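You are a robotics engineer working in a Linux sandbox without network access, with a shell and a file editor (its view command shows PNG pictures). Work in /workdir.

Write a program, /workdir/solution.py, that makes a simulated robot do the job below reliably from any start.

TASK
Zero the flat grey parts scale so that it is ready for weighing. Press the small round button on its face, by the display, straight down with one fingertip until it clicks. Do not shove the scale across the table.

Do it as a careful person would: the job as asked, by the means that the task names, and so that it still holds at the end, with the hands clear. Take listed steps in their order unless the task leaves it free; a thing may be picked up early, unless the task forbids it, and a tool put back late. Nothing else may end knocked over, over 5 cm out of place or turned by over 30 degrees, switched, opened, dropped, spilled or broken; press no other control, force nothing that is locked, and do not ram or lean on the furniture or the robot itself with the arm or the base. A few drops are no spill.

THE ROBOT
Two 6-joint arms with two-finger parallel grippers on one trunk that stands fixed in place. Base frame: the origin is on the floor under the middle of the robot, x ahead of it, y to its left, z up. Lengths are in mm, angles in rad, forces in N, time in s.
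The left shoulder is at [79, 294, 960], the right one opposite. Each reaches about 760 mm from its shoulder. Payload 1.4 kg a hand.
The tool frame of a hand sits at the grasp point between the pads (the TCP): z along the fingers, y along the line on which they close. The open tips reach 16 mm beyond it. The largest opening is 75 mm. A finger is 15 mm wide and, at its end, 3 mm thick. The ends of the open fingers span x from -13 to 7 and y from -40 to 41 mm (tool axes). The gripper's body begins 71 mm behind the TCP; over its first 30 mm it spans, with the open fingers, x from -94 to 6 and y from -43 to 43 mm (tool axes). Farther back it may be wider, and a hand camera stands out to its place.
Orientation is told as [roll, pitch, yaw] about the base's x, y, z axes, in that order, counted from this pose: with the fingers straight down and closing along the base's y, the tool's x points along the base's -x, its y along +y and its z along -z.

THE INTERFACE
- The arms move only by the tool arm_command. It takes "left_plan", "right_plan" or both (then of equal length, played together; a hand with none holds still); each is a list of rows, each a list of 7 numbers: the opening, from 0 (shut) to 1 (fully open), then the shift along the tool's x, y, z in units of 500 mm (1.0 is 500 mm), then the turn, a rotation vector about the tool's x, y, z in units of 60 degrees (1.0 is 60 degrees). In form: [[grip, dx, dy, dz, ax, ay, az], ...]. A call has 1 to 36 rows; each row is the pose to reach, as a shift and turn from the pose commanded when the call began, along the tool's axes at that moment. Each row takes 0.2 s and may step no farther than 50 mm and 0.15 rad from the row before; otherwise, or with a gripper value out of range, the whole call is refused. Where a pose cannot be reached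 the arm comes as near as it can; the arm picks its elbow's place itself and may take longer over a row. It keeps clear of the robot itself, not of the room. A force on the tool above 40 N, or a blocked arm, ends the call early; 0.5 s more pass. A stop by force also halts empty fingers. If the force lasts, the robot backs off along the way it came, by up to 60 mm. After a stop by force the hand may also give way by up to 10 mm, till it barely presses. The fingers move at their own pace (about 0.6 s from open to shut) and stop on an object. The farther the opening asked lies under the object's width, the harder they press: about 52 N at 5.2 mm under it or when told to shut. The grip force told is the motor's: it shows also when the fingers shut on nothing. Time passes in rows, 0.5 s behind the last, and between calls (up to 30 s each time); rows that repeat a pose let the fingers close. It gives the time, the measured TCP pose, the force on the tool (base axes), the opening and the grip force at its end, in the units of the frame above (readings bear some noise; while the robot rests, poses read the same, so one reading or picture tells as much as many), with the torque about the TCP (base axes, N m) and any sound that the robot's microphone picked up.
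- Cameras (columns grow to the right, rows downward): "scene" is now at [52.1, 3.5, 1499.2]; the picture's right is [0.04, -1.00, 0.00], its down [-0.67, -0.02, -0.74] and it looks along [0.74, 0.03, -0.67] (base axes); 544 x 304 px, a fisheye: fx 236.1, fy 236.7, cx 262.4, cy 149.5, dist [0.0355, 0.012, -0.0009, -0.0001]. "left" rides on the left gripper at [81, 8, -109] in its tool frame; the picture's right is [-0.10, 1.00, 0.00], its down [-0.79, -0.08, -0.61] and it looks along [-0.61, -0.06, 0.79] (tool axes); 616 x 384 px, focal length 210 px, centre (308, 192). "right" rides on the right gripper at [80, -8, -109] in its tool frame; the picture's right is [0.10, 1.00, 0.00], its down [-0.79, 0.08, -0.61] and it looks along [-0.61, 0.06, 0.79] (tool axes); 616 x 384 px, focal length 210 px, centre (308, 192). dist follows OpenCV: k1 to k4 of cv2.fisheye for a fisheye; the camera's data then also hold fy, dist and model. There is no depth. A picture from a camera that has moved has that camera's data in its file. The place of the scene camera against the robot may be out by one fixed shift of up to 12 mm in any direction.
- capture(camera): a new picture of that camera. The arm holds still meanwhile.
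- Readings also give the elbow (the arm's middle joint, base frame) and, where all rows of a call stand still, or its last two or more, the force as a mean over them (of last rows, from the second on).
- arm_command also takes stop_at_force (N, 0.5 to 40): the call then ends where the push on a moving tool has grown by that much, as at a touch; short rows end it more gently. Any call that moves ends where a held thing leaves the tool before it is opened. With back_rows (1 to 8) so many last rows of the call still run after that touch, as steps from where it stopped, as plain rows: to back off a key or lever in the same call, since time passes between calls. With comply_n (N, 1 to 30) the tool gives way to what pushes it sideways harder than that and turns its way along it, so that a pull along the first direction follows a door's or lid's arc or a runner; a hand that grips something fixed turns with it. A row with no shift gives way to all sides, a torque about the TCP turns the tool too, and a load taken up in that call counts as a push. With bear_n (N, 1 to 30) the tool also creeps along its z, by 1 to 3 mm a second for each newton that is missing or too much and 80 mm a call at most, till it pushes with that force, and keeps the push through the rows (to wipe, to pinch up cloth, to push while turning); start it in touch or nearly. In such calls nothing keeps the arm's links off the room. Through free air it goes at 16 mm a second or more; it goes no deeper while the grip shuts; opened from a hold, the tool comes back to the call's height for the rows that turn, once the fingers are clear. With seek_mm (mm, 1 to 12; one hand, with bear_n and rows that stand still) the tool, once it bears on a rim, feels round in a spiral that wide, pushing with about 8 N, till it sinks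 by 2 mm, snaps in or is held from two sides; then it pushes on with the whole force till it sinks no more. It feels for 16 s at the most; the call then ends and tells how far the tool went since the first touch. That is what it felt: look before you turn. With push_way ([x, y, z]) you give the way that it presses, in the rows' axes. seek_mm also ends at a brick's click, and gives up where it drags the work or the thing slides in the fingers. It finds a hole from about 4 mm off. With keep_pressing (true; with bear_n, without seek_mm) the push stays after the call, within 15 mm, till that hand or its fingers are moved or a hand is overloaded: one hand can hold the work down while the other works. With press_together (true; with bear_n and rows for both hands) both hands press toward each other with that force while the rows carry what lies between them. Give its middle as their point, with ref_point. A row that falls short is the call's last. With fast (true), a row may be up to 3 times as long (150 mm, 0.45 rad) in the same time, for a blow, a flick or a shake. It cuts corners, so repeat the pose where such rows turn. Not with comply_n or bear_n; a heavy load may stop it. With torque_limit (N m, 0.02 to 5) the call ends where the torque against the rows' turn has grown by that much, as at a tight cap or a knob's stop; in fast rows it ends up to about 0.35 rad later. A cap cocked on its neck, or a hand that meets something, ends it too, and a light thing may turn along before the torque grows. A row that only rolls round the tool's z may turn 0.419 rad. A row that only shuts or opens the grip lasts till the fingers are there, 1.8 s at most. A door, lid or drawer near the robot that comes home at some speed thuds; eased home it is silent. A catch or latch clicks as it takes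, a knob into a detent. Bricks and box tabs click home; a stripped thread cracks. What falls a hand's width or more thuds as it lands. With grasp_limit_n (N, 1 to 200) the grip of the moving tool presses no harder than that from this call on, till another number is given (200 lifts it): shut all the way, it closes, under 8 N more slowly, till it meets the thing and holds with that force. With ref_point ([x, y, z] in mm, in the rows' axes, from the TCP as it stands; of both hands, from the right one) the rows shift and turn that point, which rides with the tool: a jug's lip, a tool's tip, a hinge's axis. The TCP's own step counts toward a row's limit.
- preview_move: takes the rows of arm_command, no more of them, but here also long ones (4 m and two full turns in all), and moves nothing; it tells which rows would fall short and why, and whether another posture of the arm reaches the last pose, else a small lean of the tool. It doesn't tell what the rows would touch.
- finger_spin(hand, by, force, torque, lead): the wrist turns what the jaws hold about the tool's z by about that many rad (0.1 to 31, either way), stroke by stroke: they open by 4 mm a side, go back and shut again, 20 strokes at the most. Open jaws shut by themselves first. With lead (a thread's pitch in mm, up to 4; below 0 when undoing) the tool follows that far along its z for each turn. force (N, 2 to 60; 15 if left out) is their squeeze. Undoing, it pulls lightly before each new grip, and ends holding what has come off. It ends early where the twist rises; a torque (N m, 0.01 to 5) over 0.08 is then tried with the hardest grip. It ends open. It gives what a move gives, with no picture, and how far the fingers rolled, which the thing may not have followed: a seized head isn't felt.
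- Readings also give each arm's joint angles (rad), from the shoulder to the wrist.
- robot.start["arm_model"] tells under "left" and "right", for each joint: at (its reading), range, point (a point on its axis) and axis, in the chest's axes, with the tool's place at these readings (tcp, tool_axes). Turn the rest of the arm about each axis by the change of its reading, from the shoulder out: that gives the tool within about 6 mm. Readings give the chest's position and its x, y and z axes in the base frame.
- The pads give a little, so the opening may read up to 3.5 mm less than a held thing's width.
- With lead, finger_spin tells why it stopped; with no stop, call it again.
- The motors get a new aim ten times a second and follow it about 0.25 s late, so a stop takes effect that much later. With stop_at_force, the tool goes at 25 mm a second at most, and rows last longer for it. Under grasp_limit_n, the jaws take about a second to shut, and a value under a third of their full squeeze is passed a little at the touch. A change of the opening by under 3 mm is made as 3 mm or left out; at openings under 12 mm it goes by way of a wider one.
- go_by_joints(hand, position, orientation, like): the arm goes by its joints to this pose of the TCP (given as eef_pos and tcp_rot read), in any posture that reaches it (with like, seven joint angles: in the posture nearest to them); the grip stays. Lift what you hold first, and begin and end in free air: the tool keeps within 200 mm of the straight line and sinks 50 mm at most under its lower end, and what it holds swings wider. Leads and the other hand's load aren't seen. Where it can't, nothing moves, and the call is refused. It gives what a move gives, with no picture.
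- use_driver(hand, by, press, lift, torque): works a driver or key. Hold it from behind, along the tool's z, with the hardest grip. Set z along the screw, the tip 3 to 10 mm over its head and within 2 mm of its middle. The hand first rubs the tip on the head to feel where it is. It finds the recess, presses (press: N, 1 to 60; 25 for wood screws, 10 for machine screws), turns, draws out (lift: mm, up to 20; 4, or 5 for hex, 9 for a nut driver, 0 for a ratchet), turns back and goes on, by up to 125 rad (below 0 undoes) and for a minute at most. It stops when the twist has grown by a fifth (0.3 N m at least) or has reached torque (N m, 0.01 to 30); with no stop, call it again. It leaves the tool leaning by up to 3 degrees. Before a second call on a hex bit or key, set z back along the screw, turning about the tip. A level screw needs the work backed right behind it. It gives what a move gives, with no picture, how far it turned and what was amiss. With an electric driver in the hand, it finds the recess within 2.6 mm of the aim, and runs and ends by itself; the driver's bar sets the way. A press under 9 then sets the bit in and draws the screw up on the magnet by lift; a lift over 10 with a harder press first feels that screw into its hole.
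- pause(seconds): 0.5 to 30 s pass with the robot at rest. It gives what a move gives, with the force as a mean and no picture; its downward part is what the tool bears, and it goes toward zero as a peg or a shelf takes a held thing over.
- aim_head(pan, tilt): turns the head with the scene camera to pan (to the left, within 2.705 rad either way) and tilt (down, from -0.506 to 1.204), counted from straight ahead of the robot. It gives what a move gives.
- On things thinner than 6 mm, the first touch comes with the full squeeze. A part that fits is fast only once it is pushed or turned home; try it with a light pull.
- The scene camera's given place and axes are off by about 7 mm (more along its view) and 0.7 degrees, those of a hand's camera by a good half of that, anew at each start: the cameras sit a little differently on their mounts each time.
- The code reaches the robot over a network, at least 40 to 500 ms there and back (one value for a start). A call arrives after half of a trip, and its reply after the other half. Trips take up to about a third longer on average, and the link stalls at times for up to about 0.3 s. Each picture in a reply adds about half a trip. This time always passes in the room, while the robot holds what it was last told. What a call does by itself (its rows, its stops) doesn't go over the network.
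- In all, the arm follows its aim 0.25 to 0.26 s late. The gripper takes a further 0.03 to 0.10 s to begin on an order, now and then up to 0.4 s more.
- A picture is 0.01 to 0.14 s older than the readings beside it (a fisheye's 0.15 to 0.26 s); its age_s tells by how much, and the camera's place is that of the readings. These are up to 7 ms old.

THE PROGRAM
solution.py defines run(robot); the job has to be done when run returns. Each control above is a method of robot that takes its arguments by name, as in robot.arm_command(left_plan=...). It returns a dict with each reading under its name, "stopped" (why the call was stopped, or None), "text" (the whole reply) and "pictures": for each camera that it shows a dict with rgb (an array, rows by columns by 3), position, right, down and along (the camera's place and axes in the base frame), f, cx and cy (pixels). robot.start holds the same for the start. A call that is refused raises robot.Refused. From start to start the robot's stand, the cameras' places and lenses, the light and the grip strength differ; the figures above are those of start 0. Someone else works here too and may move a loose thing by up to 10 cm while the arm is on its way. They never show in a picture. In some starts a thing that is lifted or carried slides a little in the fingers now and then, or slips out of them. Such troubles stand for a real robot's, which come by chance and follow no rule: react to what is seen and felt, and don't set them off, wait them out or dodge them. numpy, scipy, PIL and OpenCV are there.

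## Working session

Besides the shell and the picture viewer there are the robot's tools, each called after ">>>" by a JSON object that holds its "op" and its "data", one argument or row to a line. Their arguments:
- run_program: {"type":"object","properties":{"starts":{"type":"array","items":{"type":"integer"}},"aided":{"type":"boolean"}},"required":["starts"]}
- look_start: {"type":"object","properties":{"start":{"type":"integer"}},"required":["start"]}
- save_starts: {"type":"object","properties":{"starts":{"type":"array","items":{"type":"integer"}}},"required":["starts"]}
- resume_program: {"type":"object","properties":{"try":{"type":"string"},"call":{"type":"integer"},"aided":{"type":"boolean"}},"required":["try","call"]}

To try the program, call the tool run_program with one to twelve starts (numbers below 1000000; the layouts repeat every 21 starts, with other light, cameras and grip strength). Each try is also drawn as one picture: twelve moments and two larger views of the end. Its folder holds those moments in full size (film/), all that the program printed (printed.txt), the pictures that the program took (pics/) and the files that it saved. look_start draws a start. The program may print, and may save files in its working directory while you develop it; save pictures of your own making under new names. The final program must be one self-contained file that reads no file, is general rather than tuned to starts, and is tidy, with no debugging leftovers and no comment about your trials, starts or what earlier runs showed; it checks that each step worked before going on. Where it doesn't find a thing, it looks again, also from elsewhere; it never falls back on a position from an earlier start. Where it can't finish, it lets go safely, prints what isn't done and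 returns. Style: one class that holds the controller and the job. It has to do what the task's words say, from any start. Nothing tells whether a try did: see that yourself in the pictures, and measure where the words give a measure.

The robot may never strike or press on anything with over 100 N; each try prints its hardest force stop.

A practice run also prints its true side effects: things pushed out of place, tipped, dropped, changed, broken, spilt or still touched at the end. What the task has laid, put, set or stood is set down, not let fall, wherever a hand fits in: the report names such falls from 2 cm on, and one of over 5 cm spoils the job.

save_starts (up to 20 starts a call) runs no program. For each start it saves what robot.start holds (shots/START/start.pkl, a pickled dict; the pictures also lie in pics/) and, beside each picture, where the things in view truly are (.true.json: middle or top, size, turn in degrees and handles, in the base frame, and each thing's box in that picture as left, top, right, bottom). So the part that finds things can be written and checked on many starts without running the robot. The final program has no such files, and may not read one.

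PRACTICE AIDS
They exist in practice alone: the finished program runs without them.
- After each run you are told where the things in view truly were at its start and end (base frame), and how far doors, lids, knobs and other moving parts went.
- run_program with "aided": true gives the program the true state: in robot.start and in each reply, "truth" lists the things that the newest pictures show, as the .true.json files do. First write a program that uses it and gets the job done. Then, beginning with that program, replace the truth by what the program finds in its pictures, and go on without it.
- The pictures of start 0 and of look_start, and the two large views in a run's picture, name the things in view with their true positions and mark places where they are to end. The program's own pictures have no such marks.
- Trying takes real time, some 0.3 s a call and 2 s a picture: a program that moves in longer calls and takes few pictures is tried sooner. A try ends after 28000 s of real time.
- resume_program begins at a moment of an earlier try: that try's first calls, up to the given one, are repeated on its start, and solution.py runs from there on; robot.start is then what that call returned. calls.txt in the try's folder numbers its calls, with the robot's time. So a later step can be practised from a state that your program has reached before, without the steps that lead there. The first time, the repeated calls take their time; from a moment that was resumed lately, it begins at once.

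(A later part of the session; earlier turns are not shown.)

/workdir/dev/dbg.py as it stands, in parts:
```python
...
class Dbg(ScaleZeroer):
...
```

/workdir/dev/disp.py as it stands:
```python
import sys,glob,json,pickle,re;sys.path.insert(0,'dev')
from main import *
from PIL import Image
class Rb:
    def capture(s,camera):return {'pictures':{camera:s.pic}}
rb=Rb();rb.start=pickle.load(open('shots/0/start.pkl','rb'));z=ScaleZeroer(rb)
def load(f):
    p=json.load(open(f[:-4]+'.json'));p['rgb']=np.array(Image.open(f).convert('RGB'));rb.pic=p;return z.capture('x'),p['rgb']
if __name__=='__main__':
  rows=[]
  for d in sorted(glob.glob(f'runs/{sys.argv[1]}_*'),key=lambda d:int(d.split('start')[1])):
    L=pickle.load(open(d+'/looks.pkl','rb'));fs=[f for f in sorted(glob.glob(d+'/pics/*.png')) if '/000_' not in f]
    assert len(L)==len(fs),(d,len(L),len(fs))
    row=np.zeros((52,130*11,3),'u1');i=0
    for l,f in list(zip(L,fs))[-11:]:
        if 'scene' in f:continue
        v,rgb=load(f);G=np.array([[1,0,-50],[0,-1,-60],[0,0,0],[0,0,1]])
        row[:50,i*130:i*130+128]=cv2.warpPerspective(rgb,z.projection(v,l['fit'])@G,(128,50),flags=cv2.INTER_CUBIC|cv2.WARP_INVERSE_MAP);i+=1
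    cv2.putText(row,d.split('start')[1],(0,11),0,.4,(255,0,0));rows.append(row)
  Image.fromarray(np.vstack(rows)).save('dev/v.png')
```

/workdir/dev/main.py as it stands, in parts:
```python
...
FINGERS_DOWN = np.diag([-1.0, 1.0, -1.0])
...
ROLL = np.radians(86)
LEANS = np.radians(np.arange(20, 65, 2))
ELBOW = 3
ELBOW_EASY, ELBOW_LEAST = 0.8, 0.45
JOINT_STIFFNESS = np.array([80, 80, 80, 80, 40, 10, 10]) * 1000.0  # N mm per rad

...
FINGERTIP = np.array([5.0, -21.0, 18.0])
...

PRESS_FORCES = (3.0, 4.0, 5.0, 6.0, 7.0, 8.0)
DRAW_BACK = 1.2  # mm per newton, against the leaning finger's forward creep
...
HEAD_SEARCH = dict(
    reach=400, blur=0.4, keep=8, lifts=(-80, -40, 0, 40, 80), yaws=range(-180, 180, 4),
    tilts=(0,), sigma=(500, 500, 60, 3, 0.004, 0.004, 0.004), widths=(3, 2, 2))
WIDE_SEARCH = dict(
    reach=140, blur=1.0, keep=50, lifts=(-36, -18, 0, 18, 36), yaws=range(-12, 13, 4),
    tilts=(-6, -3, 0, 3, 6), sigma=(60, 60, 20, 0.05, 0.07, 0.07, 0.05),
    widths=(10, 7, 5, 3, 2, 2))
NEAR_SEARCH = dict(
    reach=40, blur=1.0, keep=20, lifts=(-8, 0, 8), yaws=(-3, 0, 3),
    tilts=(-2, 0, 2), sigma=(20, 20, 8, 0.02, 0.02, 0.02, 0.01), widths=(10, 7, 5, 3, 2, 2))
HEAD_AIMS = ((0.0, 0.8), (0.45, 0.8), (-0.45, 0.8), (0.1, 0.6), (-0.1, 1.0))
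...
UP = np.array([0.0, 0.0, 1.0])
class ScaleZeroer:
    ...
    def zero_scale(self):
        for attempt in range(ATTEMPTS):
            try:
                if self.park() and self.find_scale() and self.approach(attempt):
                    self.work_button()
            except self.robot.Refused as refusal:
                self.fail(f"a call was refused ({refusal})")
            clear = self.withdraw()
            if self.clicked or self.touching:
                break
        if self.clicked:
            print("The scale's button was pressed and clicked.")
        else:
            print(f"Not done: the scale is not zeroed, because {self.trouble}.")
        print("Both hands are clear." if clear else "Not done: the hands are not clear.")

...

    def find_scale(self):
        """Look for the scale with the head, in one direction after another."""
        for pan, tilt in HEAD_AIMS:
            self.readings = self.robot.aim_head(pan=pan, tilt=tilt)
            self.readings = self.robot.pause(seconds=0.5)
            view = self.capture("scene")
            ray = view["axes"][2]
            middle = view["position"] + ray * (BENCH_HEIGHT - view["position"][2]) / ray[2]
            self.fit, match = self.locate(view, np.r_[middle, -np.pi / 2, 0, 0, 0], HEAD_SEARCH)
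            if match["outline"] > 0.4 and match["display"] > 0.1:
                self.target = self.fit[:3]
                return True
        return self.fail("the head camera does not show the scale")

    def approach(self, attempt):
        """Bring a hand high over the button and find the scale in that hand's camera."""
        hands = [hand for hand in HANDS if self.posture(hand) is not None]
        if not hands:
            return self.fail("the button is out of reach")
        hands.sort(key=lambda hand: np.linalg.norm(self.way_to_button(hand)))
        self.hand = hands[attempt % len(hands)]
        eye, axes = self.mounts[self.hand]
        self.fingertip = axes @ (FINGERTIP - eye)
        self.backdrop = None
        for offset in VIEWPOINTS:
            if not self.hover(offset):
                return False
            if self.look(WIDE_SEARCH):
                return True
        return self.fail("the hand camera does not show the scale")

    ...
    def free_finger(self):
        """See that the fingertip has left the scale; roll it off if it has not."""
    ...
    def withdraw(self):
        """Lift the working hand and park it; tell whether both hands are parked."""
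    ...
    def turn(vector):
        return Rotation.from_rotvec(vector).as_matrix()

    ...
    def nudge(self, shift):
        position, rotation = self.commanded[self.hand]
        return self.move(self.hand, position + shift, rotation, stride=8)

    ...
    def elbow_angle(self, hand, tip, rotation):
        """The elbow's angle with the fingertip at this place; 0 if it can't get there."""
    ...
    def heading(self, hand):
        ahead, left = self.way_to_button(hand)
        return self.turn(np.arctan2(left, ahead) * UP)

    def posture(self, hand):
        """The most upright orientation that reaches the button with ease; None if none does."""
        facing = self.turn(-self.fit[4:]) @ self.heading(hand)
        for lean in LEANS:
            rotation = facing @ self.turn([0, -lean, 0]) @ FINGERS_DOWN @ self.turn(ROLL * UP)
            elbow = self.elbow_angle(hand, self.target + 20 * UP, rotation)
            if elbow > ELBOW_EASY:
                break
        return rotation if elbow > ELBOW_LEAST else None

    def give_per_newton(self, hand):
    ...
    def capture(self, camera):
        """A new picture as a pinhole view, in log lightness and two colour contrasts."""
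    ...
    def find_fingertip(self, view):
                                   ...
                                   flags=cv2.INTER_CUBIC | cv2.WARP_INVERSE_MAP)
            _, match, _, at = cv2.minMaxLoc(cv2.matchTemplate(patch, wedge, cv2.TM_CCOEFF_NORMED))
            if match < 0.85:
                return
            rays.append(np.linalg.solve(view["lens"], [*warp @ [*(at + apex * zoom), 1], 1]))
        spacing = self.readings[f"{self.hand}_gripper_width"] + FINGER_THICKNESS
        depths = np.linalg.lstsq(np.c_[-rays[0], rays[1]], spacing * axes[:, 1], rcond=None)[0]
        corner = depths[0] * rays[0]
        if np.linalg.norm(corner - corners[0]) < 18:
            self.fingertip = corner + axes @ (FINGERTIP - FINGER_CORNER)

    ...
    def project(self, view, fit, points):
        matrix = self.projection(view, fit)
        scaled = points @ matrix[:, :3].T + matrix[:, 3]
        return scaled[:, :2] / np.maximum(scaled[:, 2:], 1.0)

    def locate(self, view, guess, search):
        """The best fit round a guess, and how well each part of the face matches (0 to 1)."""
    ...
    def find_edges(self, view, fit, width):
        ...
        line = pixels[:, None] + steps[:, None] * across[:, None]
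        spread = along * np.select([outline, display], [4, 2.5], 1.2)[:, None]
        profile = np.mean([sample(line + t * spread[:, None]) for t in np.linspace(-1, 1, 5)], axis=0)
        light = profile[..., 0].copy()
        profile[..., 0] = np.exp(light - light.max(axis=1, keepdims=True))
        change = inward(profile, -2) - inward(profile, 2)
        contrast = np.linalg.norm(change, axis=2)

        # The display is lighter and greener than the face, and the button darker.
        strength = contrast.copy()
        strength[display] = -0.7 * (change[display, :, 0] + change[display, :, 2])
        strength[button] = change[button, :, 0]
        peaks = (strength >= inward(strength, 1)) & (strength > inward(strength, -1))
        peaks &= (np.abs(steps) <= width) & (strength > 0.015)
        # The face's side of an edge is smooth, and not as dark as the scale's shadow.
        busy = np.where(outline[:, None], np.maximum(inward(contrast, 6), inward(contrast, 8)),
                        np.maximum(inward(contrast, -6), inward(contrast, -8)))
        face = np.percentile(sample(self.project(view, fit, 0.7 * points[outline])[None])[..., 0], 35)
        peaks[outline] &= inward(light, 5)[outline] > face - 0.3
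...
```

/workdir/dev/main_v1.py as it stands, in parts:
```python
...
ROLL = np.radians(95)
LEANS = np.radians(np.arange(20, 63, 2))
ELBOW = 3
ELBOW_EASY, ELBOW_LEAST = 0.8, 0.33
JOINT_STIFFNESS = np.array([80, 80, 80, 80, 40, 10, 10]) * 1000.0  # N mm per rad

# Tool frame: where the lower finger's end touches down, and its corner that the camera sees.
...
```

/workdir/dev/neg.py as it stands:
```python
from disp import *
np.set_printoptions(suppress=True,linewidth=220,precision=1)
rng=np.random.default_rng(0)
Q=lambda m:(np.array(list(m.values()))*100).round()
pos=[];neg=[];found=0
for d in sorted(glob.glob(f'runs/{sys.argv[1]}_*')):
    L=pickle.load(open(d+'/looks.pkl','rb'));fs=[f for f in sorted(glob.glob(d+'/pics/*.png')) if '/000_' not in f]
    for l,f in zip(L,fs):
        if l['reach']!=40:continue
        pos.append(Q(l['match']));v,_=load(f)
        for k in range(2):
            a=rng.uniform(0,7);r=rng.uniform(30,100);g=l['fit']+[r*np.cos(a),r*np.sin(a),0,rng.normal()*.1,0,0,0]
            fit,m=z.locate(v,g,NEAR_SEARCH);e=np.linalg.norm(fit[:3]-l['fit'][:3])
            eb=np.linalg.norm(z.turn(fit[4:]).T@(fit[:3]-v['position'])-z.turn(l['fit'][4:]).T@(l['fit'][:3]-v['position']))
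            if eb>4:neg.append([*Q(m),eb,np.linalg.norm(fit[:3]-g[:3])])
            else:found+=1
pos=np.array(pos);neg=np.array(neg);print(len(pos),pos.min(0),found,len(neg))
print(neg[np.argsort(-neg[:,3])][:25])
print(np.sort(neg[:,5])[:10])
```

View /workdir/dev/v.png

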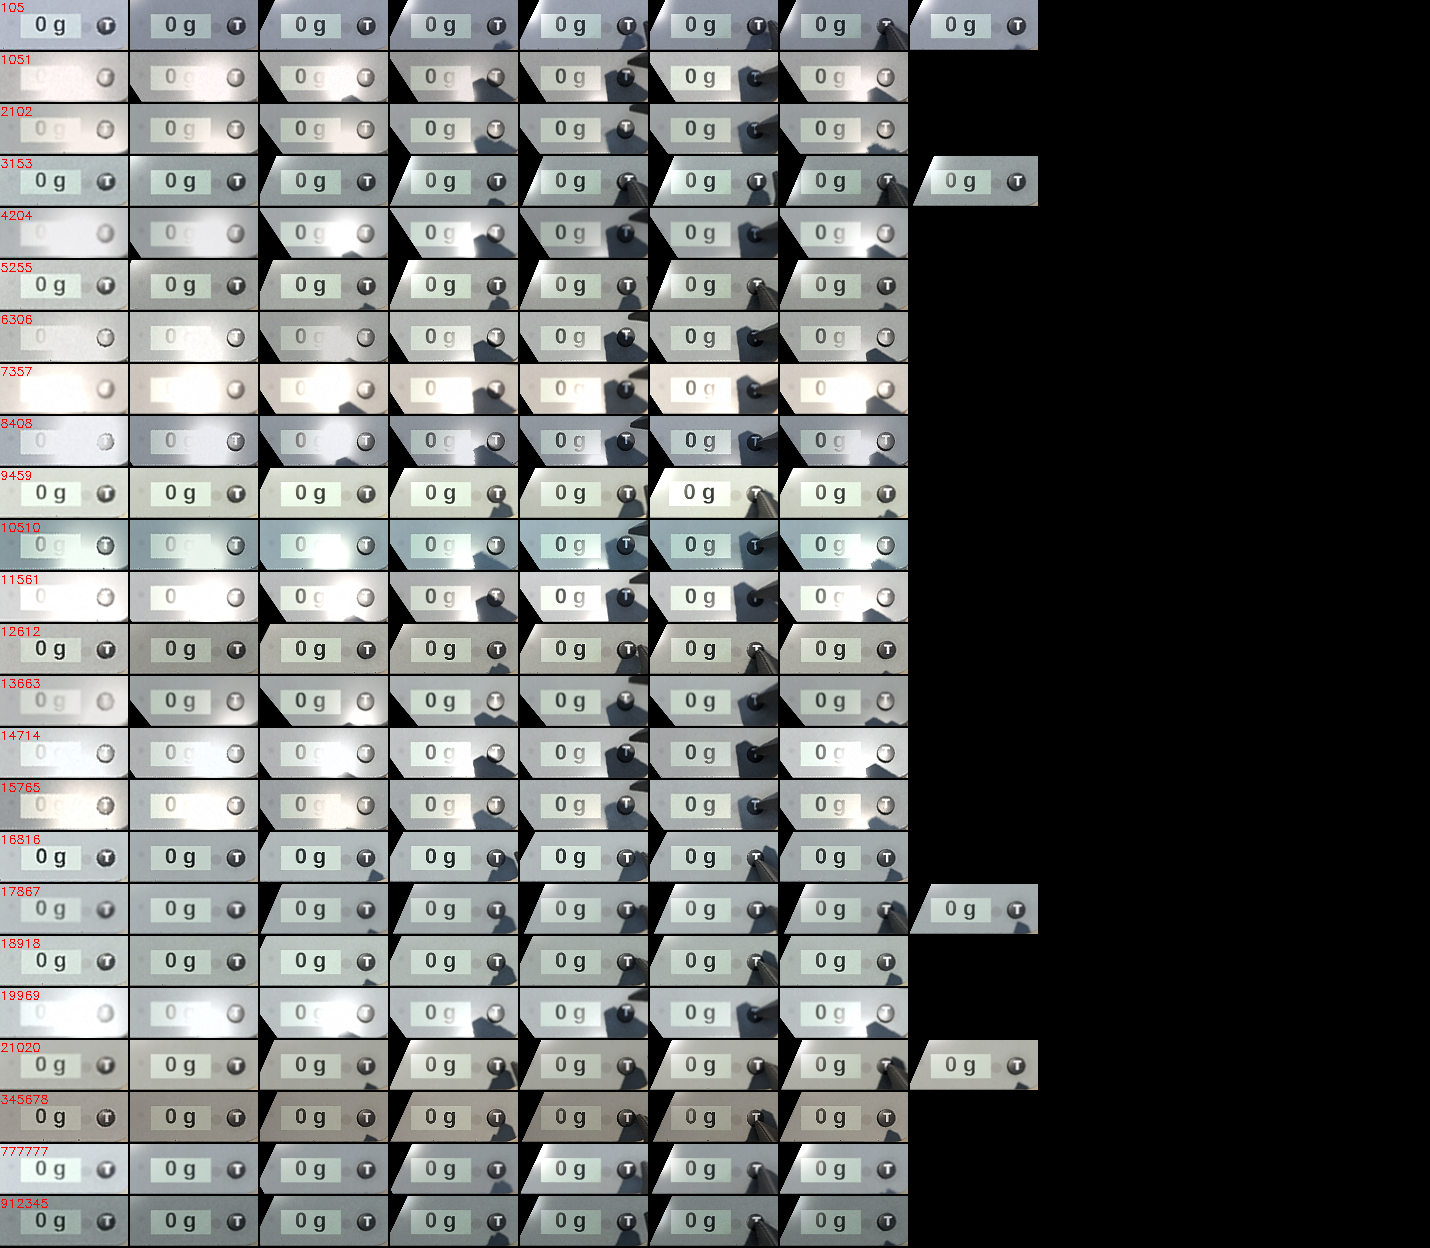

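View /workdir/dev/v2.png

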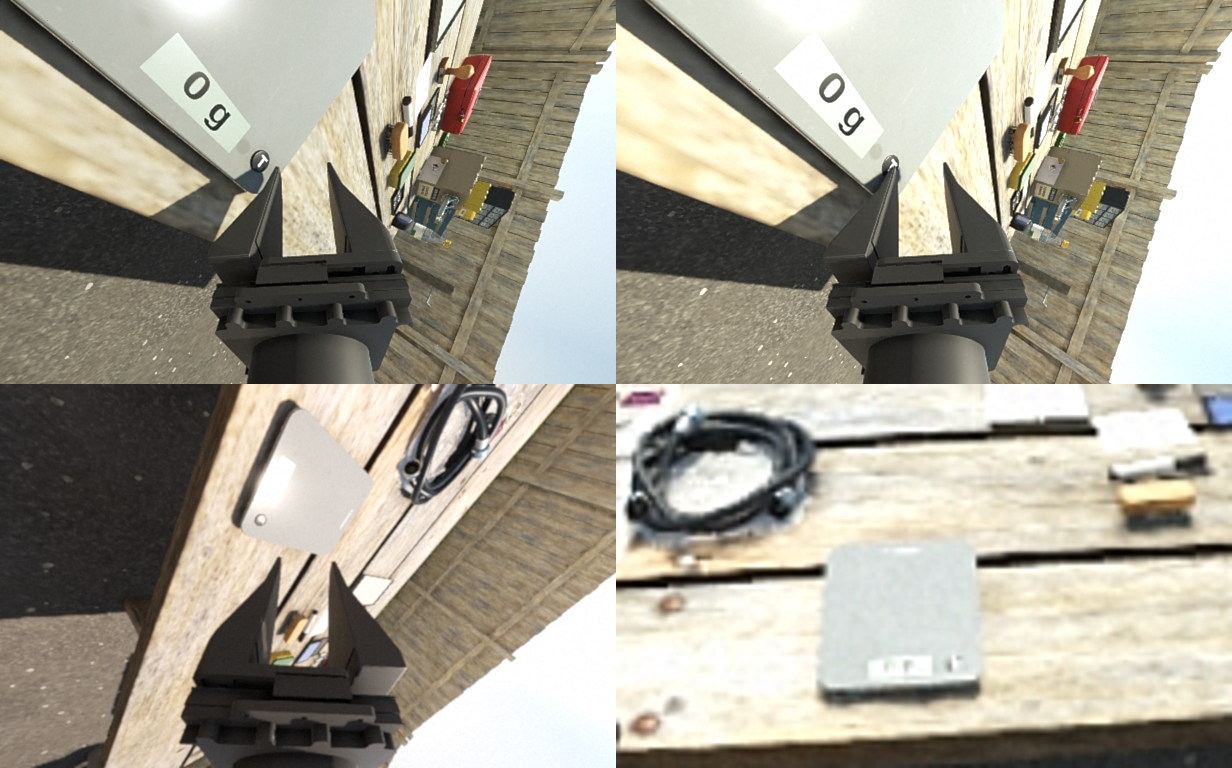

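```bash
cd /workdir && cp dev/main.py dev/main_v2.py && python3 - <<'EOF'
s=open('dev/main.py').read()
def rep(a,b):
    global s
    assert s.count(a)==1,(s.count(a),a)
    s=s.replace(a,b)
rep('''        # The display is lighter and greener than the face, and the button darker.
''','''        # The display is lighter than the face and, unless overexposed, greener; the button is darker.
''')
rep('''-0.7 * (change[display, :, 0] + change[display, :, 2])''','''-0.7 * (change[display, :, 0] + np.minimum(change[display, :, 2], 0))''')
rep('corners[0]) < 18','corners[0]) < 25')
rep('yaws=range(-180, 180, 4)','yaws=range(-88, 89, 4)')
rep('PRESS_FORCES = (3.0, 4.0, 5.0, 6.0, 7.0, 8.0)','PRESS_FORCES = (3.0, 4.5, 5.5, 6.5, 7.5)')
rep('self.find_scale() and','self.find_scale(attempt) and')
rep('def find_scale(self):','def find_scale(self, attempt):')
rep('for pan, tilt in HEAD_AIMS:','for pan, tilt in HEAD_AIMS[attempt:] + HEAD_AIMS[:attempt]:')
rep('''if match["outline"] > 0.4 and match["display"] > 0.1:''','''if match["outline"] > 0.4 and match["outline"] + match["display"] > 0.55:''')
open('dev/main.py','w').write(s)
EOF
cat > dev/t9.py <<'EOF'
from disp import *
np.set_printoptions(suppress=True,linewidth=220,precision=1)
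Q=lambda m:(np.array(list(m.values()))*100).round()
rel=lambda v,f:z.turn(f[4:]).T@(f[:3]-v['position'])
for d in sorted(glob.glob(f'runs/{sys.argv[1]}_*')):
    L=pickle.load(open(d+'/looks.pkl','rb'));fs=[f for f in sorted(glob.glob(d+'/pics/*.png')) if '/000_' not in f]
    out=[];
    for l,f in zip(L,fs):
        v,rgb=load(f);S={400:HEAD_SEARCH,140:WIDE_SEARCH,40:NEAR_SEARCH}[l['reach']]
        fit,m=z.locate(v,l['guess'],S);e=np.linalg.norm(rel(v,fit)-rel(v,l['fit']))
        if l['reach']==400:
            px=z.project(v,fit,z.edge_points[z.parts=='outline']*1.25);mask=np.zeros(v['grey'].shape,'u1');cv2.fillConvexPoly(mask,cv2.convexHull(np.int32(px)),1)
            w=np.ptp(np.int32(px)[:,0]);v['tone']=np.where(mask[...,None]>0,np.roll(v['tone'],-w,1),v['tone'])
            f2,m2=z.locate(v,l['guess'],S)
            out+=['head %.0f'%e,Q(l['match'])[:2],Q(m)[:2],'neg',Q(m2)[:2]]
        else: out+=['%.1f:%d>%d'%(e,l['match']['all']*100,m['all']*100)]
    print(d[9:],*out,flush=True)
EOF
(python3 dev/t9.py '01[67]' > dev/o1.txt & python3 dev/t9.py 018 > dev/o2.txt; wait; cat dev/o1.txt dev/o2.txt; python3 dev/neg.py '017' | head -8)
```

```text
start10 head 0 [59. 35.] [59. 35.] neg [17. 13.] 0.0:69>69 0.0:65>65 0.0:63>64 0.0:60>60 0.0:60>60 0.0:53>53 0.0:64>64
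start11 head 0 [59. 24.] [59. 26.] neg [15. 12.] 0.0:63>63 0.0:66>66 0.0:64>64 0.0:58>58 0.0:58>58 0.0:52>52 0.0:61>61
start17 head 0 [56. 45.] [56. 45.] neg [54. 13.] 0.4:56>61 0.0:64>64 0.0:66>66 0.5:59>61 0.2:56>57 0.1:54>55 0.0:65>65
start24 head 0 [60. 42.] [60. 42.] neg [15. 16.] 0.0:69>69 0.0:68>68 0.0:69>69 0.0:63>63 0.0:61>61 0.0:49>49 0.0:64>64
start3 head 0 [59. 24.] [59. 24.] neg [14. 14.] 0.0:63>63 0.0:70>70 0.0:71>71 0.0:67>67 0.0:59>59 0.0:56>56 0.0:69>69
start9 head 0 [59. 36.] [60. 36.] neg [22. 11.] 0.0:70>70 0.1:69>69 0.1:67>68 0.1:68>68 0.1:64>64 0.0:49>50 0.0:70>70
start105 head 0 [59. 44.] [59. 44.] neg [17. 13.] 0.0:70>70 0.0:71>71 0.0:73>73 0.0:73>73 0.0:68>68 0.0:66>66 0.0:57>57 0.0:73>73
start1051 head 0 [59. 30.] [59. 30.] neg [11. 15.] 0.0:59>59 0.0:64>64 0.0:62>62 0.0:56>55 0.0:57>57 0.0:51>51 0.0:60>60
start10510 head 0 [57. 39.] [57. 39.] neg [16. 13.] 0.0:71>71 0.0:67>67 0.0:62>64 0.0:61>61 0.0:61>62 0.0:55>55 0.0:64>65
start11561 head 1 [61. 33.] [60. 32.] neg [15. 13.] 0.0:61>61 0.0:63>63 0.0:64>64 0.0:61>61 0.0:57>57 0.0:50>50 0.0:61>61
start2102 head 0 [58. 32.] [58. 32.] neg [14.  9.] 0.0:66>66 0.0:69>69 0.0:67>67 0.0:61>61 0.0:61>61 0.0:50>50 0.0:65>65
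start3153 head 0 [61. 32.] [61. 32.] neg [18. 15.] 0.0:66>66 0.0:73>73 0.0:71>71 0.0:69>69 0.0:59>59 0.0:60>61 0.0:56>56 0.0:71>71
start4204 head 0 [60. 27.] [60. 26.] neg [13.  9.] 0.0:54>54 0.0:59>59 0.0:59>59 0.0:54>54 0.0:54>54 0.0:47>47 0.0:58>58
start5255 head 0 [58. 28.] [57. 28.] neg [16.  9.] 0.0:66>66 0.0:70>70 0.0:70>70 0.0:68>68 0.0:63>64 0.0:56>56 0.0:69>69
start6306 head 0 [59. 25.] [59. 25.] neg [25. 10.] 0.0:62>62 0.0:64>65 0.0:64>64 0.0:61>61 0.0:61>61 0.0:50>50 0.0:63>63
start7357 head 0 [59. 23.] [59. 23.] neg [22.  6.] 0.0:47>47 0.0:53>53 0.0:51>51 0.0:50>50 0.0:49>50 0.0:40>41 0.0:49>49
start8408 head 0 [60. 36.] [60. 38.] neg [12. 16.] 0.0:62>62 0.0:67>67 0.0:63>63 0.0:60>60 0.0:63>63 0.0:55>55 0.0:64>64
start9459 head 0 [60. 26.] [60. 28.] neg [18. 10.] 0.1:65>65 0.0:68>68 0.1:68>68 0.1:65>65 0.0:64>64 3.5:44>50 0.1:67>68
start12612 head 0 [58. 29.] [58. 29.] neg [14. 12.] 0.0:69>69 0.0:73>73 0.0:71>72 0.0:70>70 0.0:65>65 0.0:55>55 0.0:72>72
start13663 head 1 [54. 29.] [54. 29.] neg [16. 20.] 0.0:62>62 0.0:68>68 0.0:66>66 0.0:62>62 0.0:57>57 0.0:47>47 0.0:62>62
start14714 head 0 [59. 28.] [59. 28.] neg [21.  9.] 0.0:64>64 0.0:67>67 0.0:64>64 0.0:58>58 0.0:60>60 0.0:52>52 0.0:60>61
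start15765 head 1 [61. 35.] [61. 35.] neg [12. 26.] 0.0:67>67 0.0:66>66 0.0:65>65 0.0:61>61 0.0:62>62 0.0:51>51 0.0:64>64
start16816 head 1 [59. 27.] [59. 28.] neg [19. 12.] 0.0:74>74 0.0:72>72 0.0:72>72 0.0:64>64 0.0:61>61 0.0:57>57 0.0:68>68
start17867 head 0 [58. 23.] [58. 23.] neg [20.  5.] 0.0:64>64 0.0:66>66 0.0:64>64 0.0:61>61 0.0:60>60 0.0:59>59 0.0:53>54 0.0:63>63
start18918 head 0 [59. 13.] [59. 18.] neg [19. 10.] 0.0:66>66 0.0:69>69 0.0:69>69 0.0:61>61 0.0:58>58 0.0:56>56 0.0:68>68
start19969 head 0 [60. 30.] [60. 30.] neg [18. 34.] 0.0:54>55 0.0:60>60 0.0:58>58 0.0:54>54 0.0:53>53 0.0:46>46 0.0:56>56
start21020 head 0 [56. 22.] [56. 22.] neg [19. 12.] 0.0:65>64 0.0:66>66 0.0:65>65 0.0:60>60 0.0:60>60 0.0:60>60 0.0:55>55 0.0:67>67
start345678 head 1 [55. 19.] [56. 21.] neg [17.  8.] 0.0:67>67 0.0:71>71 0.0:70>70 0.0:65>65 0.0:63>63 0.0:57>57 0.0:67>67
start777777 head 0 [61. 34.] [61. 34.] neg [17. 11.] 0.0:63>63 0.0:64>64 0.0:66>66 0.0:65>65 0.0:59>60 0.0:54>54 0.0:66>66
start912345 head 1 [59. 20.] [59. 21.] neg [18. 13.] 0.0:70>70 0.0:72>72 0.0:73>73 0.0:68>68 0.0:65>65 0.0:53>53 0.0:71>71
50 [42. 22. 39. 40.] 35 65
[[ 25.   41.   32.   31.    9.1  67.5]
 [ 51.    1.   18.   30.   17.6  68.6]
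 [ 34.   37.    6.   28.    9.8  53.8]
 [ 49.    6.    6.   27.   15.1  57.9]
 [ 38.   24.    7.   27.   45.4  46. ]
 [ 30.   29.   20.   27.   14.9  51.5]
 [ 33.   28.    9.   26.    9.9  55.1]
```

```bash
cd /workdir && cat > dev/moved.py <<'EOF'

_look=Dbg.look
def look(s,search):
    if not hasattr(s,'n'):
        s.rng=np.random.default_rng(int(abs(s.robot.start['left_eef_pos'][0])*10));s.n=0;s.when=int(s.rng.integers(1,6))
    s.n+=1
    if s.n==s.when:
        a=s.rng.uniform(1.6,4.7);d=s.heading(s.hand)@[np.cos(a),np.sin(a),0]*s.rng.uniform(50,100)
        s.nudge(d+[0,0,10]);s.fit=s.fit+[*d,s.rng.normal()*.2,0,0,0];s.target=s.target+d;print('moved at look',s.n,d.round(),np.degrees(s.fit[3]).round())
    return _look(s,search)
Dbg.look=look
EOF
cat dev/main.py dev/dbg.py dev/moved.py > solution.py
```

```text
(no output)
```

>>> {"op": "run_program", "data": {
  "starts": [0,1,2,4,5,6,7,8,12,13],
  "aided": true
}}

```text
start 0: the program ran to its end; ended at 66 s after 27 calls; force stops 0; side effects: none; picture: runs/019_start0/film.png
truly, at the start (base frame, mm): parts scale middle [790.0, 75.0, 771.0], turned -87.0 degrees
truly, at the end (base frame, mm): parts scale tare button middle [707.0, 16.0, 781.0], slid to -0.0 (shut 0.0, open 2.0); parts scale middle [790.0, 75.0, 771.0], turned -87.0 degrees
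truly, parts that move: parts scale tare button slides from 0 (shut) to 2 (open) mm: -0 at the start, -0 to 2 on the way, -0 at the end
moved at look 1 [19. 98.  0.] -90.0
The scale's button was pressed and clicked.
Both hands are clear.
left lean 55 elb 0.911 looks 10 head [0.57, 0.3] minq 0.35 click | [-0.7, 0.6, -2.6] | [-8.0, 0.6, 26.7]

start 1: the program ran to its end; ended at 85 s after 45 calls; force stops 0; side effects: none; picture: runs/019_start1/film.png
truly, at the start (base frame, mm): parts scale middle [760.0, -45.0, 778.0], turned -94.0 degrees
truly, at the end (base frame, mm): parts scale tare button middle [670.0, -93.0, 788.0], slid to -0.0 (shut 0.0, open 2.0); parts scale middle [760.0, -45.0, 778.0], turned -94.0 degrees
truly, parts that move: parts scale tare button slides from 0 (shut) to 2 (open) mm: -0 at the start, -0 to 1.7 on the way, -0 at the end
moved at look 4 [-38.  35.   0.] -79.0
Setback: the hand camera lost sight of the scale.
The scale's button was pressed and clicked.
Both hands are clear.
left lean 64 elb 0.75 looks 17 head [0.53, 0.23] minq 0.21 click | [-4.3, 1.8, -1.3] | [-3.5, 1.7, 38.0]

start 2: the program ran to its end; ended at 48 s after 23 calls; force stops 0; side effects: none; picture: runs/019_start2/film.png
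truly, at the start (base frame, mm): parts scale tare button middle [688.0, -22.0, 782.0], slid to -0.0 (shut 0.0, open 2.0); parts scale middle [775.0, 31.0, 772.0], turned -92.0 degrees
truly, at the end (base frame, mm): parts scale middle [775.0, 31.0, 772.0], turned -92.0 degrees
truly, parts that move: parts scale tare button slides from 0 (shut) to 2 (open) mm: -0 at the start, -0 to 2 on the way, -0 at the end
moved at look 2 [-42.  62.   0.] -100.0
The scale's button was pressed and clicked.
Both hands are clear.
right lean 49 elb 0.819 looks 8 head [0.58, 0.24] minq 0.48 click | [-0.4, -0.5, -2.3] | [-4.1, -2.1, 36.5]

start 4: the program ran to its end; ended at 52 s after 27 calls; force stops 0; side effects: none; picture: runs/019_start4/film.png
truly, at the start (base frame, mm): parts scale middle [741.0, -1.0, 776.0], turned -90.0 degrees
truly, at the end (base frame, mm): parts scale middle [741.0, -1.0, 776.0], turned -90.0 degrees
truly, parts that move: parts scale tare button slides from 0 (shut) to 2 (open) mm: -0 at the start, -0 to 2 on the way, -0 at the end
moved at look 3 [-53. -62.   0.] -74.0
The scale's button was pressed and clicked.
Both hands are clear.
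right lean 42 elb 0.88 looks 10 head [0.6, 0.38] minq 0.54 click | [-1.6, 1.8, -2.2] | [-4.2, 0.0, 40.1]

start 5: the program ran to its end; ended at 52 s after 23 calls; force stops 0; side effects: none; picture: runs/019_start5/film.png
truly, at the start (base frame, mm): parts scale middle [769.0, 88.0, 760.0], turned -88.0 degrees
truly, at the end (base frame, mm): parts scale tare button middle [685.0, 30.0, 770.0], slid to -0.0 (shut 0.0, open 2.0); parts scale middle [769.0, 88.0, 760.0], turned -88.0 degrees
truly, parts that move: parts scale tare button slides from 0 (shut) to 2 (open) mm: -0 at the start, -0 to 2 on the way, -0 at the end
moved at look 1 [-92.  38.   0.] -91.0
The scale's button was pressed and clicked.
Both hands are clear.
left lean 52 elb 0.853 looks 8 head [0.57, 0.32] minq 0.56 click | [-1.1, -0.5, -3.0] | [-4.5, -0.6, 26.1]

start 6: the program ran to its end; ended at 82 s after 38 calls; force stops 0; side effects: none; picture: runs/019_start6/film.png
truly, at the start (base frame, mm): parts scale middle [786.0, -26.0, 778.0], turned -95.0 degrees
truly, at the end (base frame, mm): parts scale tare button middle [696.0, -73.0, 789.0], slid to -0.0 (shut 0.0, open 2.0); parts scale middle [786.0, -26.0, 778.0], turned -95.0 degrees
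truly, parts that move: parts scale tare button slides from 0 (shut) to 2 (open) mm: -0 at the start, -0 to 1 on the way, -0 at the end
moved at look 2 [-94.  17.   0.] -68.0
Setback: the hand camera lost sight of the scale.
The scale's button was pressed and clicked.
Both hands are clear.
left lean 63 elb 0.834 looks 14 head [0.64, 0.3] minq 0.34 OUTSIDE click | [-5.2, 1.0, -0.3] | click | [-0.6, 1.0, 51.3]

start 7: the program ran to its end; ended at 52 s after 25 calls; force stops 0; side effects: none; picture: runs/019_start7/film.png
truly, at the start (base frame, mm): parts scale tare button middle [675.0, -96.0, 773.0], slid to -0.0 (shut 0.0, open 2.0); parts scale middle [765.0, -47.0, 763.0], turned -94.0 degrees
truly, at the end (base frame, mm): parts scale middle [765.0, -47.0, 763.0], turned -94.0 degrees
truly, parts that move: parts scale tare button slides from 0 (shut) to 2 (open) mm: -0 at the start, -0 to 2 on the way, -0 at the end
moved at look 3 [-81. -30.   0.] -79.0
The scale's button was pressed and clicked.
Both hands are clear.
right lean 38 elb 0.869 looks 9 head [0.6, 0.31] minq 0.48 click | [-2.3, -0.5, -3.5] | [-3.6, -3.2, 35.7]

start 8: the program ran to its end; ended at 87 s after 36 calls; force stops 0; side effects: none; picture: runs/019_start8/film.png
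truly, at the start (base frame, mm): parts scale middle [749.0, -27.0, 765.0], turned -94.0 degrees
truly, at the end (base frame, mm): parts scale tare button middle [660.0, -76.0, 775.0], slid to -0.0 (shut 0.0, open 2.0); parts scale middle [749.0, -27.0, 765.0], turned -94.0 degrees
truly, parts that move: parts scale tare button slides from 0 (shut) to 2 (open) mm: -0 at the start, -0 to 2 on the way, -0 at the end
moved at look 4 [-59.  49.   0.] -60.0
Setback: the hand camera lost sight of the scale.
The scale's button was pressed and clicked.
Both hands are clear.
left lean 57 elb 0.869 looks 13 head [0.58, 0.27] minq 0.13 click | [-0.5, -0.5, -2.8] | [-7.4, 0.1, 25.1]

start 12: the program ran to its end; ended at 51 s after 25 calls; force stops 0; side effects: none; picture: runs/019_start12/film.png
truly, at the start (base frame, mm): parts scale middle [774.0, 83.0, 768.0], turned -85.0 degrees
truly, at the end (base frame, mm): parts scale tare button middle [694.0, 21.0, 778.0], slid to -0.0 (shut 0.0, open 2.0); parts scale middle [774.0, 83.0, 768.0], turned -85.0 degrees
truly, parts that move: parts scale tare button slides from 0 (shut) to 2 (open) mm: -0 at the start, -0 to 2 on the way, -0 at the end
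moved at look 3 [-53.  -8.   0.] -92.0
The scale's button was pressed and clicked.
Both hands are clear.
left lean 53 elb 0.878 looks 9 head [0.6, 0.31] minq 0.58 click | [-0.6, 2.6, -1.5] | [-6.7, 2.4, 27.9]

start 13: the program ran to its end; ended at 61 s after 23 calls; force stops 0; side effects: none; picture: runs/019_start13/film.png
truly, at the start (base frame, mm): parts scale tare button middle [664.0, 2.0, 770.0], slid to -0.0 (shut 0.0, open 2.0); parts scale middle [751.0, 55.0, 760.0], turned -91.0 degrees
truly, at the end (base frame, mm): parts scale tare button middle [664.0, 2.0, 770.0], slid to -0.0 (shut 0.0, open 2.0); parts scale middle [751.0, 55.0, 760.0], turned -91.0 degrees
truly, parts that move: parts scale tare button slides from 0 (shut) to 2 (open) mm: -0 at the start, -0 to 2 on the way, -0 at the end
moved at look 1 [-60. -75.   0.] -86.0
The scale's button was pressed and clicked.
Both hands are clear.
left lean 45 elb 0.799 looks 8 head [0.58, 0.29] minq 0.44 click | [0.9, -0.3, -2.4] | [-0.6, -0.3, 33.5]
```

```bash
cd /workdir && for d in runs/01[678]_*; do echo $d $(grep gap $d/dbg.txt | sed 's/ *gap \(\[[^]]*\]\).*/\1/' | tr -s ' ' | tail -n +3| tr '\n' ' '); done; tail -22 runs/019_start6/dbg.txt | cut -c1-150
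python3 - <<'EOF'
s=open('dev/main.py').read()
def rep(a,b):
    global s
    assert s.count(a)==1,(s.count(a),a)
    s=s.replace(a,b)
rep('''LEANS = np.radians(np.arange(20, 65, 2))
ELBOW = 3
ELBOW_EASY, ELBOW_LEAST = 0.8, 0.45
''','''LEANS = np.radians(np.arange(20, 63, 2))
ELBOW = 3
# The bend kept in the elbow at each lean: better to stretch than to lay the finger flat.
ELBOW_BENDS = np.interp(LEANS, np.radians([54, 62]), [0.8, 0.42])
''')
rep('''        for lean in LEANS:
            rotation = facing @ self.turn([0, -lean, 0]) @ FINGERS_DOWN @ self.turn(ROLL * UP)
            elbow = self.elbow_angle(hand, self.target + 20 * UP, rotation)
            if elbow > ELBOW_EASY:
                break
        return rotation if elbow > ELBOW_LEAST else None
''','''        for lean, bend in zip(LEANS, ELBOW_BENDS):
            rotation = facing @ self.turn([0, -lean, 0]) @ FINGERS_DOWN @ self.turn(ROLL * UP)
            if self.elbow_angle(hand, self.target + 20 * UP, rotation) > bend:
                return rotation
        return None
''')
rep('hands[attempt % len(hands)]','hands[attempt // 2 % len(hands)]')
open('dev/main.py','w').write(s)
EOF
cat > dev/free.py <<'EOF'


def run(robot):
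    first=robot.pause(seconds=0.5)
    class R:
        start={**robot.start,**first,'pictures':{}}
        def __getattr__(s,k):return getattr(robot,k)
    class D(ScaleZeroer):
        def look(s,x):
            ok=super().look(x);r=robot.capture(camera='left')
            print(ok,s.gap.round(1),s.fit[:3].round(1),[(x.get('centre'),x.get('yaw'),x.get('tilt')) for x in r['truth'] if x['name']=='parts scale'])
            return ok
    s=D(R());s.readings=first;s.hand='left';eye,axes=s.mounts['left'];s.fingertip=axes@(FINGERTIP-eye)
    s.fit=np.array([708.4,1.8,790,*np.radians([-88.5,4.8,1.2,-1.1])]);s.target=s.fit[:3];s.gap=np.zeros(3);s.touching=True
    print(s.free_finger(),s.withdraw())
EOF
cat dev/main.py dev/free.py > solution.py
```

```text
runs/016_start10 [-4.8 9.6 49.7] [-2.8 2.5 20.7] [-0.3 1.1 10.4] [-0.4 1.7 -3. ] [-1.4 0.4 46.4]
runs/016_start11 [-2.7 1.1 50.8] [ 0.5 -0.6 24.8] [ 0.4 -0.6 10. ] [-0.2 -0.1 -3. ] [-6. -0.2 31.1]
runs/016_start17 [ 1.9 -0. 52.1] [ 3.6 -0.5 27. ] [ 1. -0.5 11.3] [-2.5 -0.2 -2.9] [-7.8 -1.1 30. ]
runs/016_start24 [ 0.7 0.1 53. ] [ 2.2 -0.8 24.8] [ 1.1 -0.6 11.7] [ 0.4 -0.2 -2.6] [-6.9 -1.5 22.1]
runs/016_start3 [ 1.9 0.3 52.1] [ 0.3 0.2 24.9] [-0.4 0.2 7.6] [-2.4 0.8 -1.6] [-7. -0. 27.8]
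runs/016_start9 [ 5.4 0.7 52.8] [ 1.3 -0.8 23.5] [-0.9 -0.9 10.3] [-1.4 -1. -3.1] [-5.2 -0.5 32.3]
runs/017_start105 [ 4.1 -3.5 53.8] [ 0.6 -3.9 25.9] [-0.9 -3.9 9.4] [-1.3 -0.2 7.5] [-1.3 -0.4 -2.7] [-4.7 -0.1 31.1]
runs/017_start1051 [-0.3 0.5 49. ] [ 4.4 0.1 27.5] [1.2 0.4 9.3] [-2.2 -0.4 -2.9] [-4.7 -1.2 31.7]
runs/017_start10510 [-1.9 12.1 51.9] [ 0.8 2.4 28. ] [ 0.6 -0.3 8.4] [ 0.2 -2.5 -3.7] [-5.6 -4.1 34.6]
runs/017_start11561 [-1.5 -3.3 51.7] [ 1. -3.7 25.4] [ 0.3 -1.8 10.2] [ 1.5 1.4 -2.8] [-6. 2.8 31.9]
runs/017_start2102 [ 1.3 -0.7 50.4] [ 1.1 -1.1 23.9] [ 1. -1.3 11.6] [-0.2 -1.2 -3.5] [-4.9 -1.6 29.2]
runs/017_start3153 [ 3.2 3. 59.4] [ 0.2 1.3 26.7] [-2.6 0.7 -0.1] [ 0.9 -0.3 9.9] [-2.1 -1.7 -1.9] [-4.3 -2. 34.4]
runs/017_start4204 [-0.2 -0.8 50.2] [ 4. -1.5 28.9] [ 0.9 -1.2 9. ] [-2.3 -0.9 -3. ] [-6.7 -0.7 31.1]
runs/017_start5255 [ 7.9 3.1 48.6] [-0.7 -0.2 21.2] [-0.2 -0.6 15.7] [-1.8 -0.4 -1.5] [-4.6 -0.7 28.4]
runs/017_start6306 [ 1.7 1. 52.8] [ 0.5 0.7 23.4] [ 2.1 0.5 11.7] [-1.3 1.3 -2.1] [-5.3 -0.6 30.1]
runs/017_start7357 [ 3. 0.4 50.7] [ 1.4 0.3 24.1] [0.6 0.5 9.5] [-1.4 -0.5 -3.9] [-4.5 -1.8 32.3]
runs/017_start8408 [ 5.1 3.2 50.2] [ 2.4 -1. 28.7] [ 0.5 -0.9 11.3] [-4.1 -0.7 -3.4] [-5.9 -3.1 30.7]
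runs/017_start9459 [ 2.7 0.5 52.6] [ 1.8 -0.4 22.7] [ 1.3 -0.4 13.6] [-2.9 2.1 0.9] [-6.2 0.1 26.4]
runs/018_start12612 [ 4.7 1.2 51.1] [ 2.2 -0. 27.7] [-0.4 0.1 7.4] [-1.8 -0.6 -2.7] [-6.9 -0.5 30.4]
runs/018_start13663 [ 4.4 -2.7 51.6] [-0. -2.2 27.6] [-0.3 -2.2 10.3] [-0.9 -1.8 -2.3] [-5. -0.6 29.9]
runs/018_start14714 [ 1.7 2.2 50.9] [ 1.3 -1.2 26.1] [-0.3 -1.1 9.3] [ 0.1 -0.7 -2.9] [-5.9 -1.4 30.9]
runs/018_start15765 [ 2. 1.5 50.9] [ 2.1 -0.3 26.5] [ 0.5 -0.5 10.8] [-1.9 -1.2 -3.2] [-5.9 -2. 29.9]
runs/018_start16816 [ 5.3 1.4 52.2] [ 0.8 0.9 20.8] [ 1.8 -0.2 14.6] [-4. -0.4 -2.1] [-7.3 -0.7 33.4]
runs/018_start17867 [ 1.7 -2.6 52. ] [ 2. -2.7 26.9] [-0.5 -2.6 9.9] [-0.8 -2.3 9. ] [-3. -1.7 -1.5] [-6.5 -1. 30.2]
runs/018_start18918 [ 0.5 2.5 52.4] [ 0.5 -0.5 24.3] [-1. -0.4 10. ] [-1.7 -0.5 -1.7] [-3.6 -1.5 35. ]
runs/018_start19969 [ 3.2 0.1 52.3] [ 1.1 -0.5 27.5] [ 0.3 -0.6 9.3] [-1.8 -0.4 -2.9] [-6. -1.5 27.6]
runs/018_start21020 [ 4.9 2.3 53.5] [-3.5 -0.7 14.5] [ 2.7 -1.3 18.3] [-1.3 -1. 6.3] [-1.2 -0.5 -1.9] [-5.2 -1.3 37.3]
runs/018_start345678 [ 2.7 2. 50.9] [ 2. -1. 26.8] [-0.2 -0.9 9.3] [-4.7 -0.2 -2.5] [-6. -1. 29.9]
runs/018_start777777 [ 3.7 3.3 53. ] [ 2.3 0.2 24.8] [ 1.5 -0.2 9.6] [ 0.2 0. -1.4] [-6.6 -1.3 27.1]
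runs/018_start912345 [ 3.8 1.6 53.2] [ 1.5 0.9 23.6] [-0.2 0.4 13.4] [-1.7 -0.3 -2.6] [-7.8 -2.1 24.4]
left 43.7 err [2.1 1.8 2. ] F [-7.4, 5.1, 1.3] elbow 1.014 34.9   
    gap [-19.7  16.   80. ] b [691.2 -81.1 790.4] t [693.8 -86.  800.3] w [-94.2   4.3   0.8  -0.9] q [71. 69. 80. 73.] tip [-0.  0. -0.]
left 47.2 err [ 1.9 -1.2  3.2] F [-8.2, 6.6, 1.2] elbow 0.782 34.9   
    gap [ 2.4  0.7 53.2] b [691.5 -81.8 790.5] t [693.7 -86.6 800.6] w [-94.2   4.4   0.6  -0.8] q [71. 70. 79. 73.] tip [-0.  0. -0.]
left 50.6 err [ 3.5 -1.7  8.2] F [1.0, 0.3, 2.0] elbow 0.798 34.9   
    gap [ 1.   0.6 26.9] b [691.6 -82.1 790.5] t [694.1 -87.  800.6] w [-94.2   4.2   0.6  -0.8] q [59. 71. 82. 68.] tip [-0.  0. -0.]
left 52.8 err [ 2.  -1.2  2.2] F [-4.2, 3.1, 2.2] elbow 0.803 34.9   
    gap [ 2.3 -5.8  3. ] b [691.4 -82.1 790.9] t [693.3 -80.2 801.5] w [-94.2   4.2   0.5  -0.8] q [51. 70. 70. 61.] tip [-5.4  0.6  4. ]
left 55.0 err [ 1.3 -3.4 -6.9] F [8.3, -6.1, -2.4] elbow 0.834 34.9  click 
    gap [ 0.6 -5.6 -0.1] b [692.9 -79.2 791.9] t [695.1 -77.3 802.7] w [-94.    4.1   0.7  -0.9] q [52. 71. 63. 59.] tip [-5.4  0.6  4. ]
left 57.3 err [ -2.4  -2.9 -16.5] F [0.8, -2.5, -3.2] elbow 0.864 34.9   
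    gap [-3.1 -2.9 -0.5] b [693.6 -78.2 792.1] t [695.1 -75.6 803.4] w [-94.    4.2   0.6  -0.9] q [54. 70. 65. 61.] tip [-5.7  0.5  4.4]
left 59.5 err [ -2.7  -2.8 -17.2] F [7.4, -5.7, -2.5] elbow 0.834 34.9   
    gap [-1.7  0.6  9.3] b [693.9 -78.5 792.4] t [695.8 -76.8 803.4] w [-94.    4.2   0.6  -0.9] q [53. 69. 70. 61.] tip [-5.4  0.6  4. ]
PRESS
left 65.4 err [ 3.7 -5.5 11.3] F [0.0, -0.6, 2.3] elbow 0.864 34.9   
    gap [-5.2  1.  -0.3] b [693.1 -78.8 790.6] t [694.8 -76.9 801. ] w [-93.9   4.    0.6  -0.9] q [53. 71. 62. 60.] tip [-5.4  0.6  4. ]
left 68.8 err [ 8.8 -8.  24.7] F [-2.5, 1.9, 2.2] elbow 0.881 34.9  click 
left 71.7 err [ -2.1  -2.3 -21.3] F [-1.7, 0.6, -2.4] elbow 0.803 34.9   
    gap [-0.6  1.  51.3] b [693.4 -78.5 791.6] t [695.6 -76.9 802.9] w [-93.9   4.3   0.8  -0.9] q [71. 70. 80. 73.] tip [-5.4  0.6  4. ]
left 75.4 err [  3.   -2.  -14.2] F [7.3, -4.5, -0.7] elbow 0.956 34.9   
left 81.4 err [-2.1 -1.7  3.1] F [1.9, -0.5, 0.7] elbow 1.784 34.9   
```

>>> {"op": "resume_program", "data": {
  "try": "012_start3",
  "call": 66,
  "aided": true
}}

```text
start 3: the program ran to its end; ended at 124 s after 13 calls; force stops 0; side effects: scale was pushed out of place; picture: runs/020_start3/film.png
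truly, at the start (base frame, mm): parts scale middle [800.0, 55.0, 776.0], turned -90.0 degrees
truly, at the end (base frame, mm): parts scale tare button middle [660.0, 8.0, 786.0], slid to -0.0 (shut 0.0, open 2.0); parts scale middle [744.0, 65.0, 776.0], turned -88.0 degrees
truly, parts that move: parts scale tare button slides from 0 (shut) to 2 (open) mm: -0 at the start, -0 to -0 on the way, -0 at the end
True [ 6.8 -1.4 -4.2] [682.3  13.2 793.4] [([775.0, 63.0, 776.0], -91.0, 0)]
True [ 5.8 -0.8 -2.6] [680.7   8.  805. ] [([767.0, 62.0, 781.0], -91.0, 3)]
False [ 5.8 -0.8 -2.6] [680.7   8.  805. ] [([769.0, 58.0, 807.0], -94.0, 23)]
True True
```

>>> {"op": "resume_program", "data": {
  "try": "009_start3",
  "call": 45,
  "aided": true
}}

```text
start 3: the program ran to its end; ended at 72 s after 10 calls; force stops 0; side effects: none; picture: runs/021_start3/film.png
truly, at the start (base frame, mm): parts scale middle [800.0, 55.0, 776.0], turned -90.0 degrees
truly, at the end (base frame, mm): parts scale tare button middle [691.0, 3.0, 786.0], slid to -0.0 (shut 0.0, open 2.0); parts scale middle [778.0, 57.0, 776.0], turned -91.0 degrees
truly, parts that move: parts scale tare button slides from 0 (shut) to 2 (open) mm: -0 at the start, -0 to -0 on the way, -0 at the end
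True [ 2.3 -2.5 -3. ] [684.7  18.6 793.8] [([779.0, 61.0, 776.0], -94.0, 0)]
False [ 2.3 -2.5 -3. ] [684.7  18.6 793.8] [([781.0, 62.0, 793.0], -91.0, 15)]
True True
```

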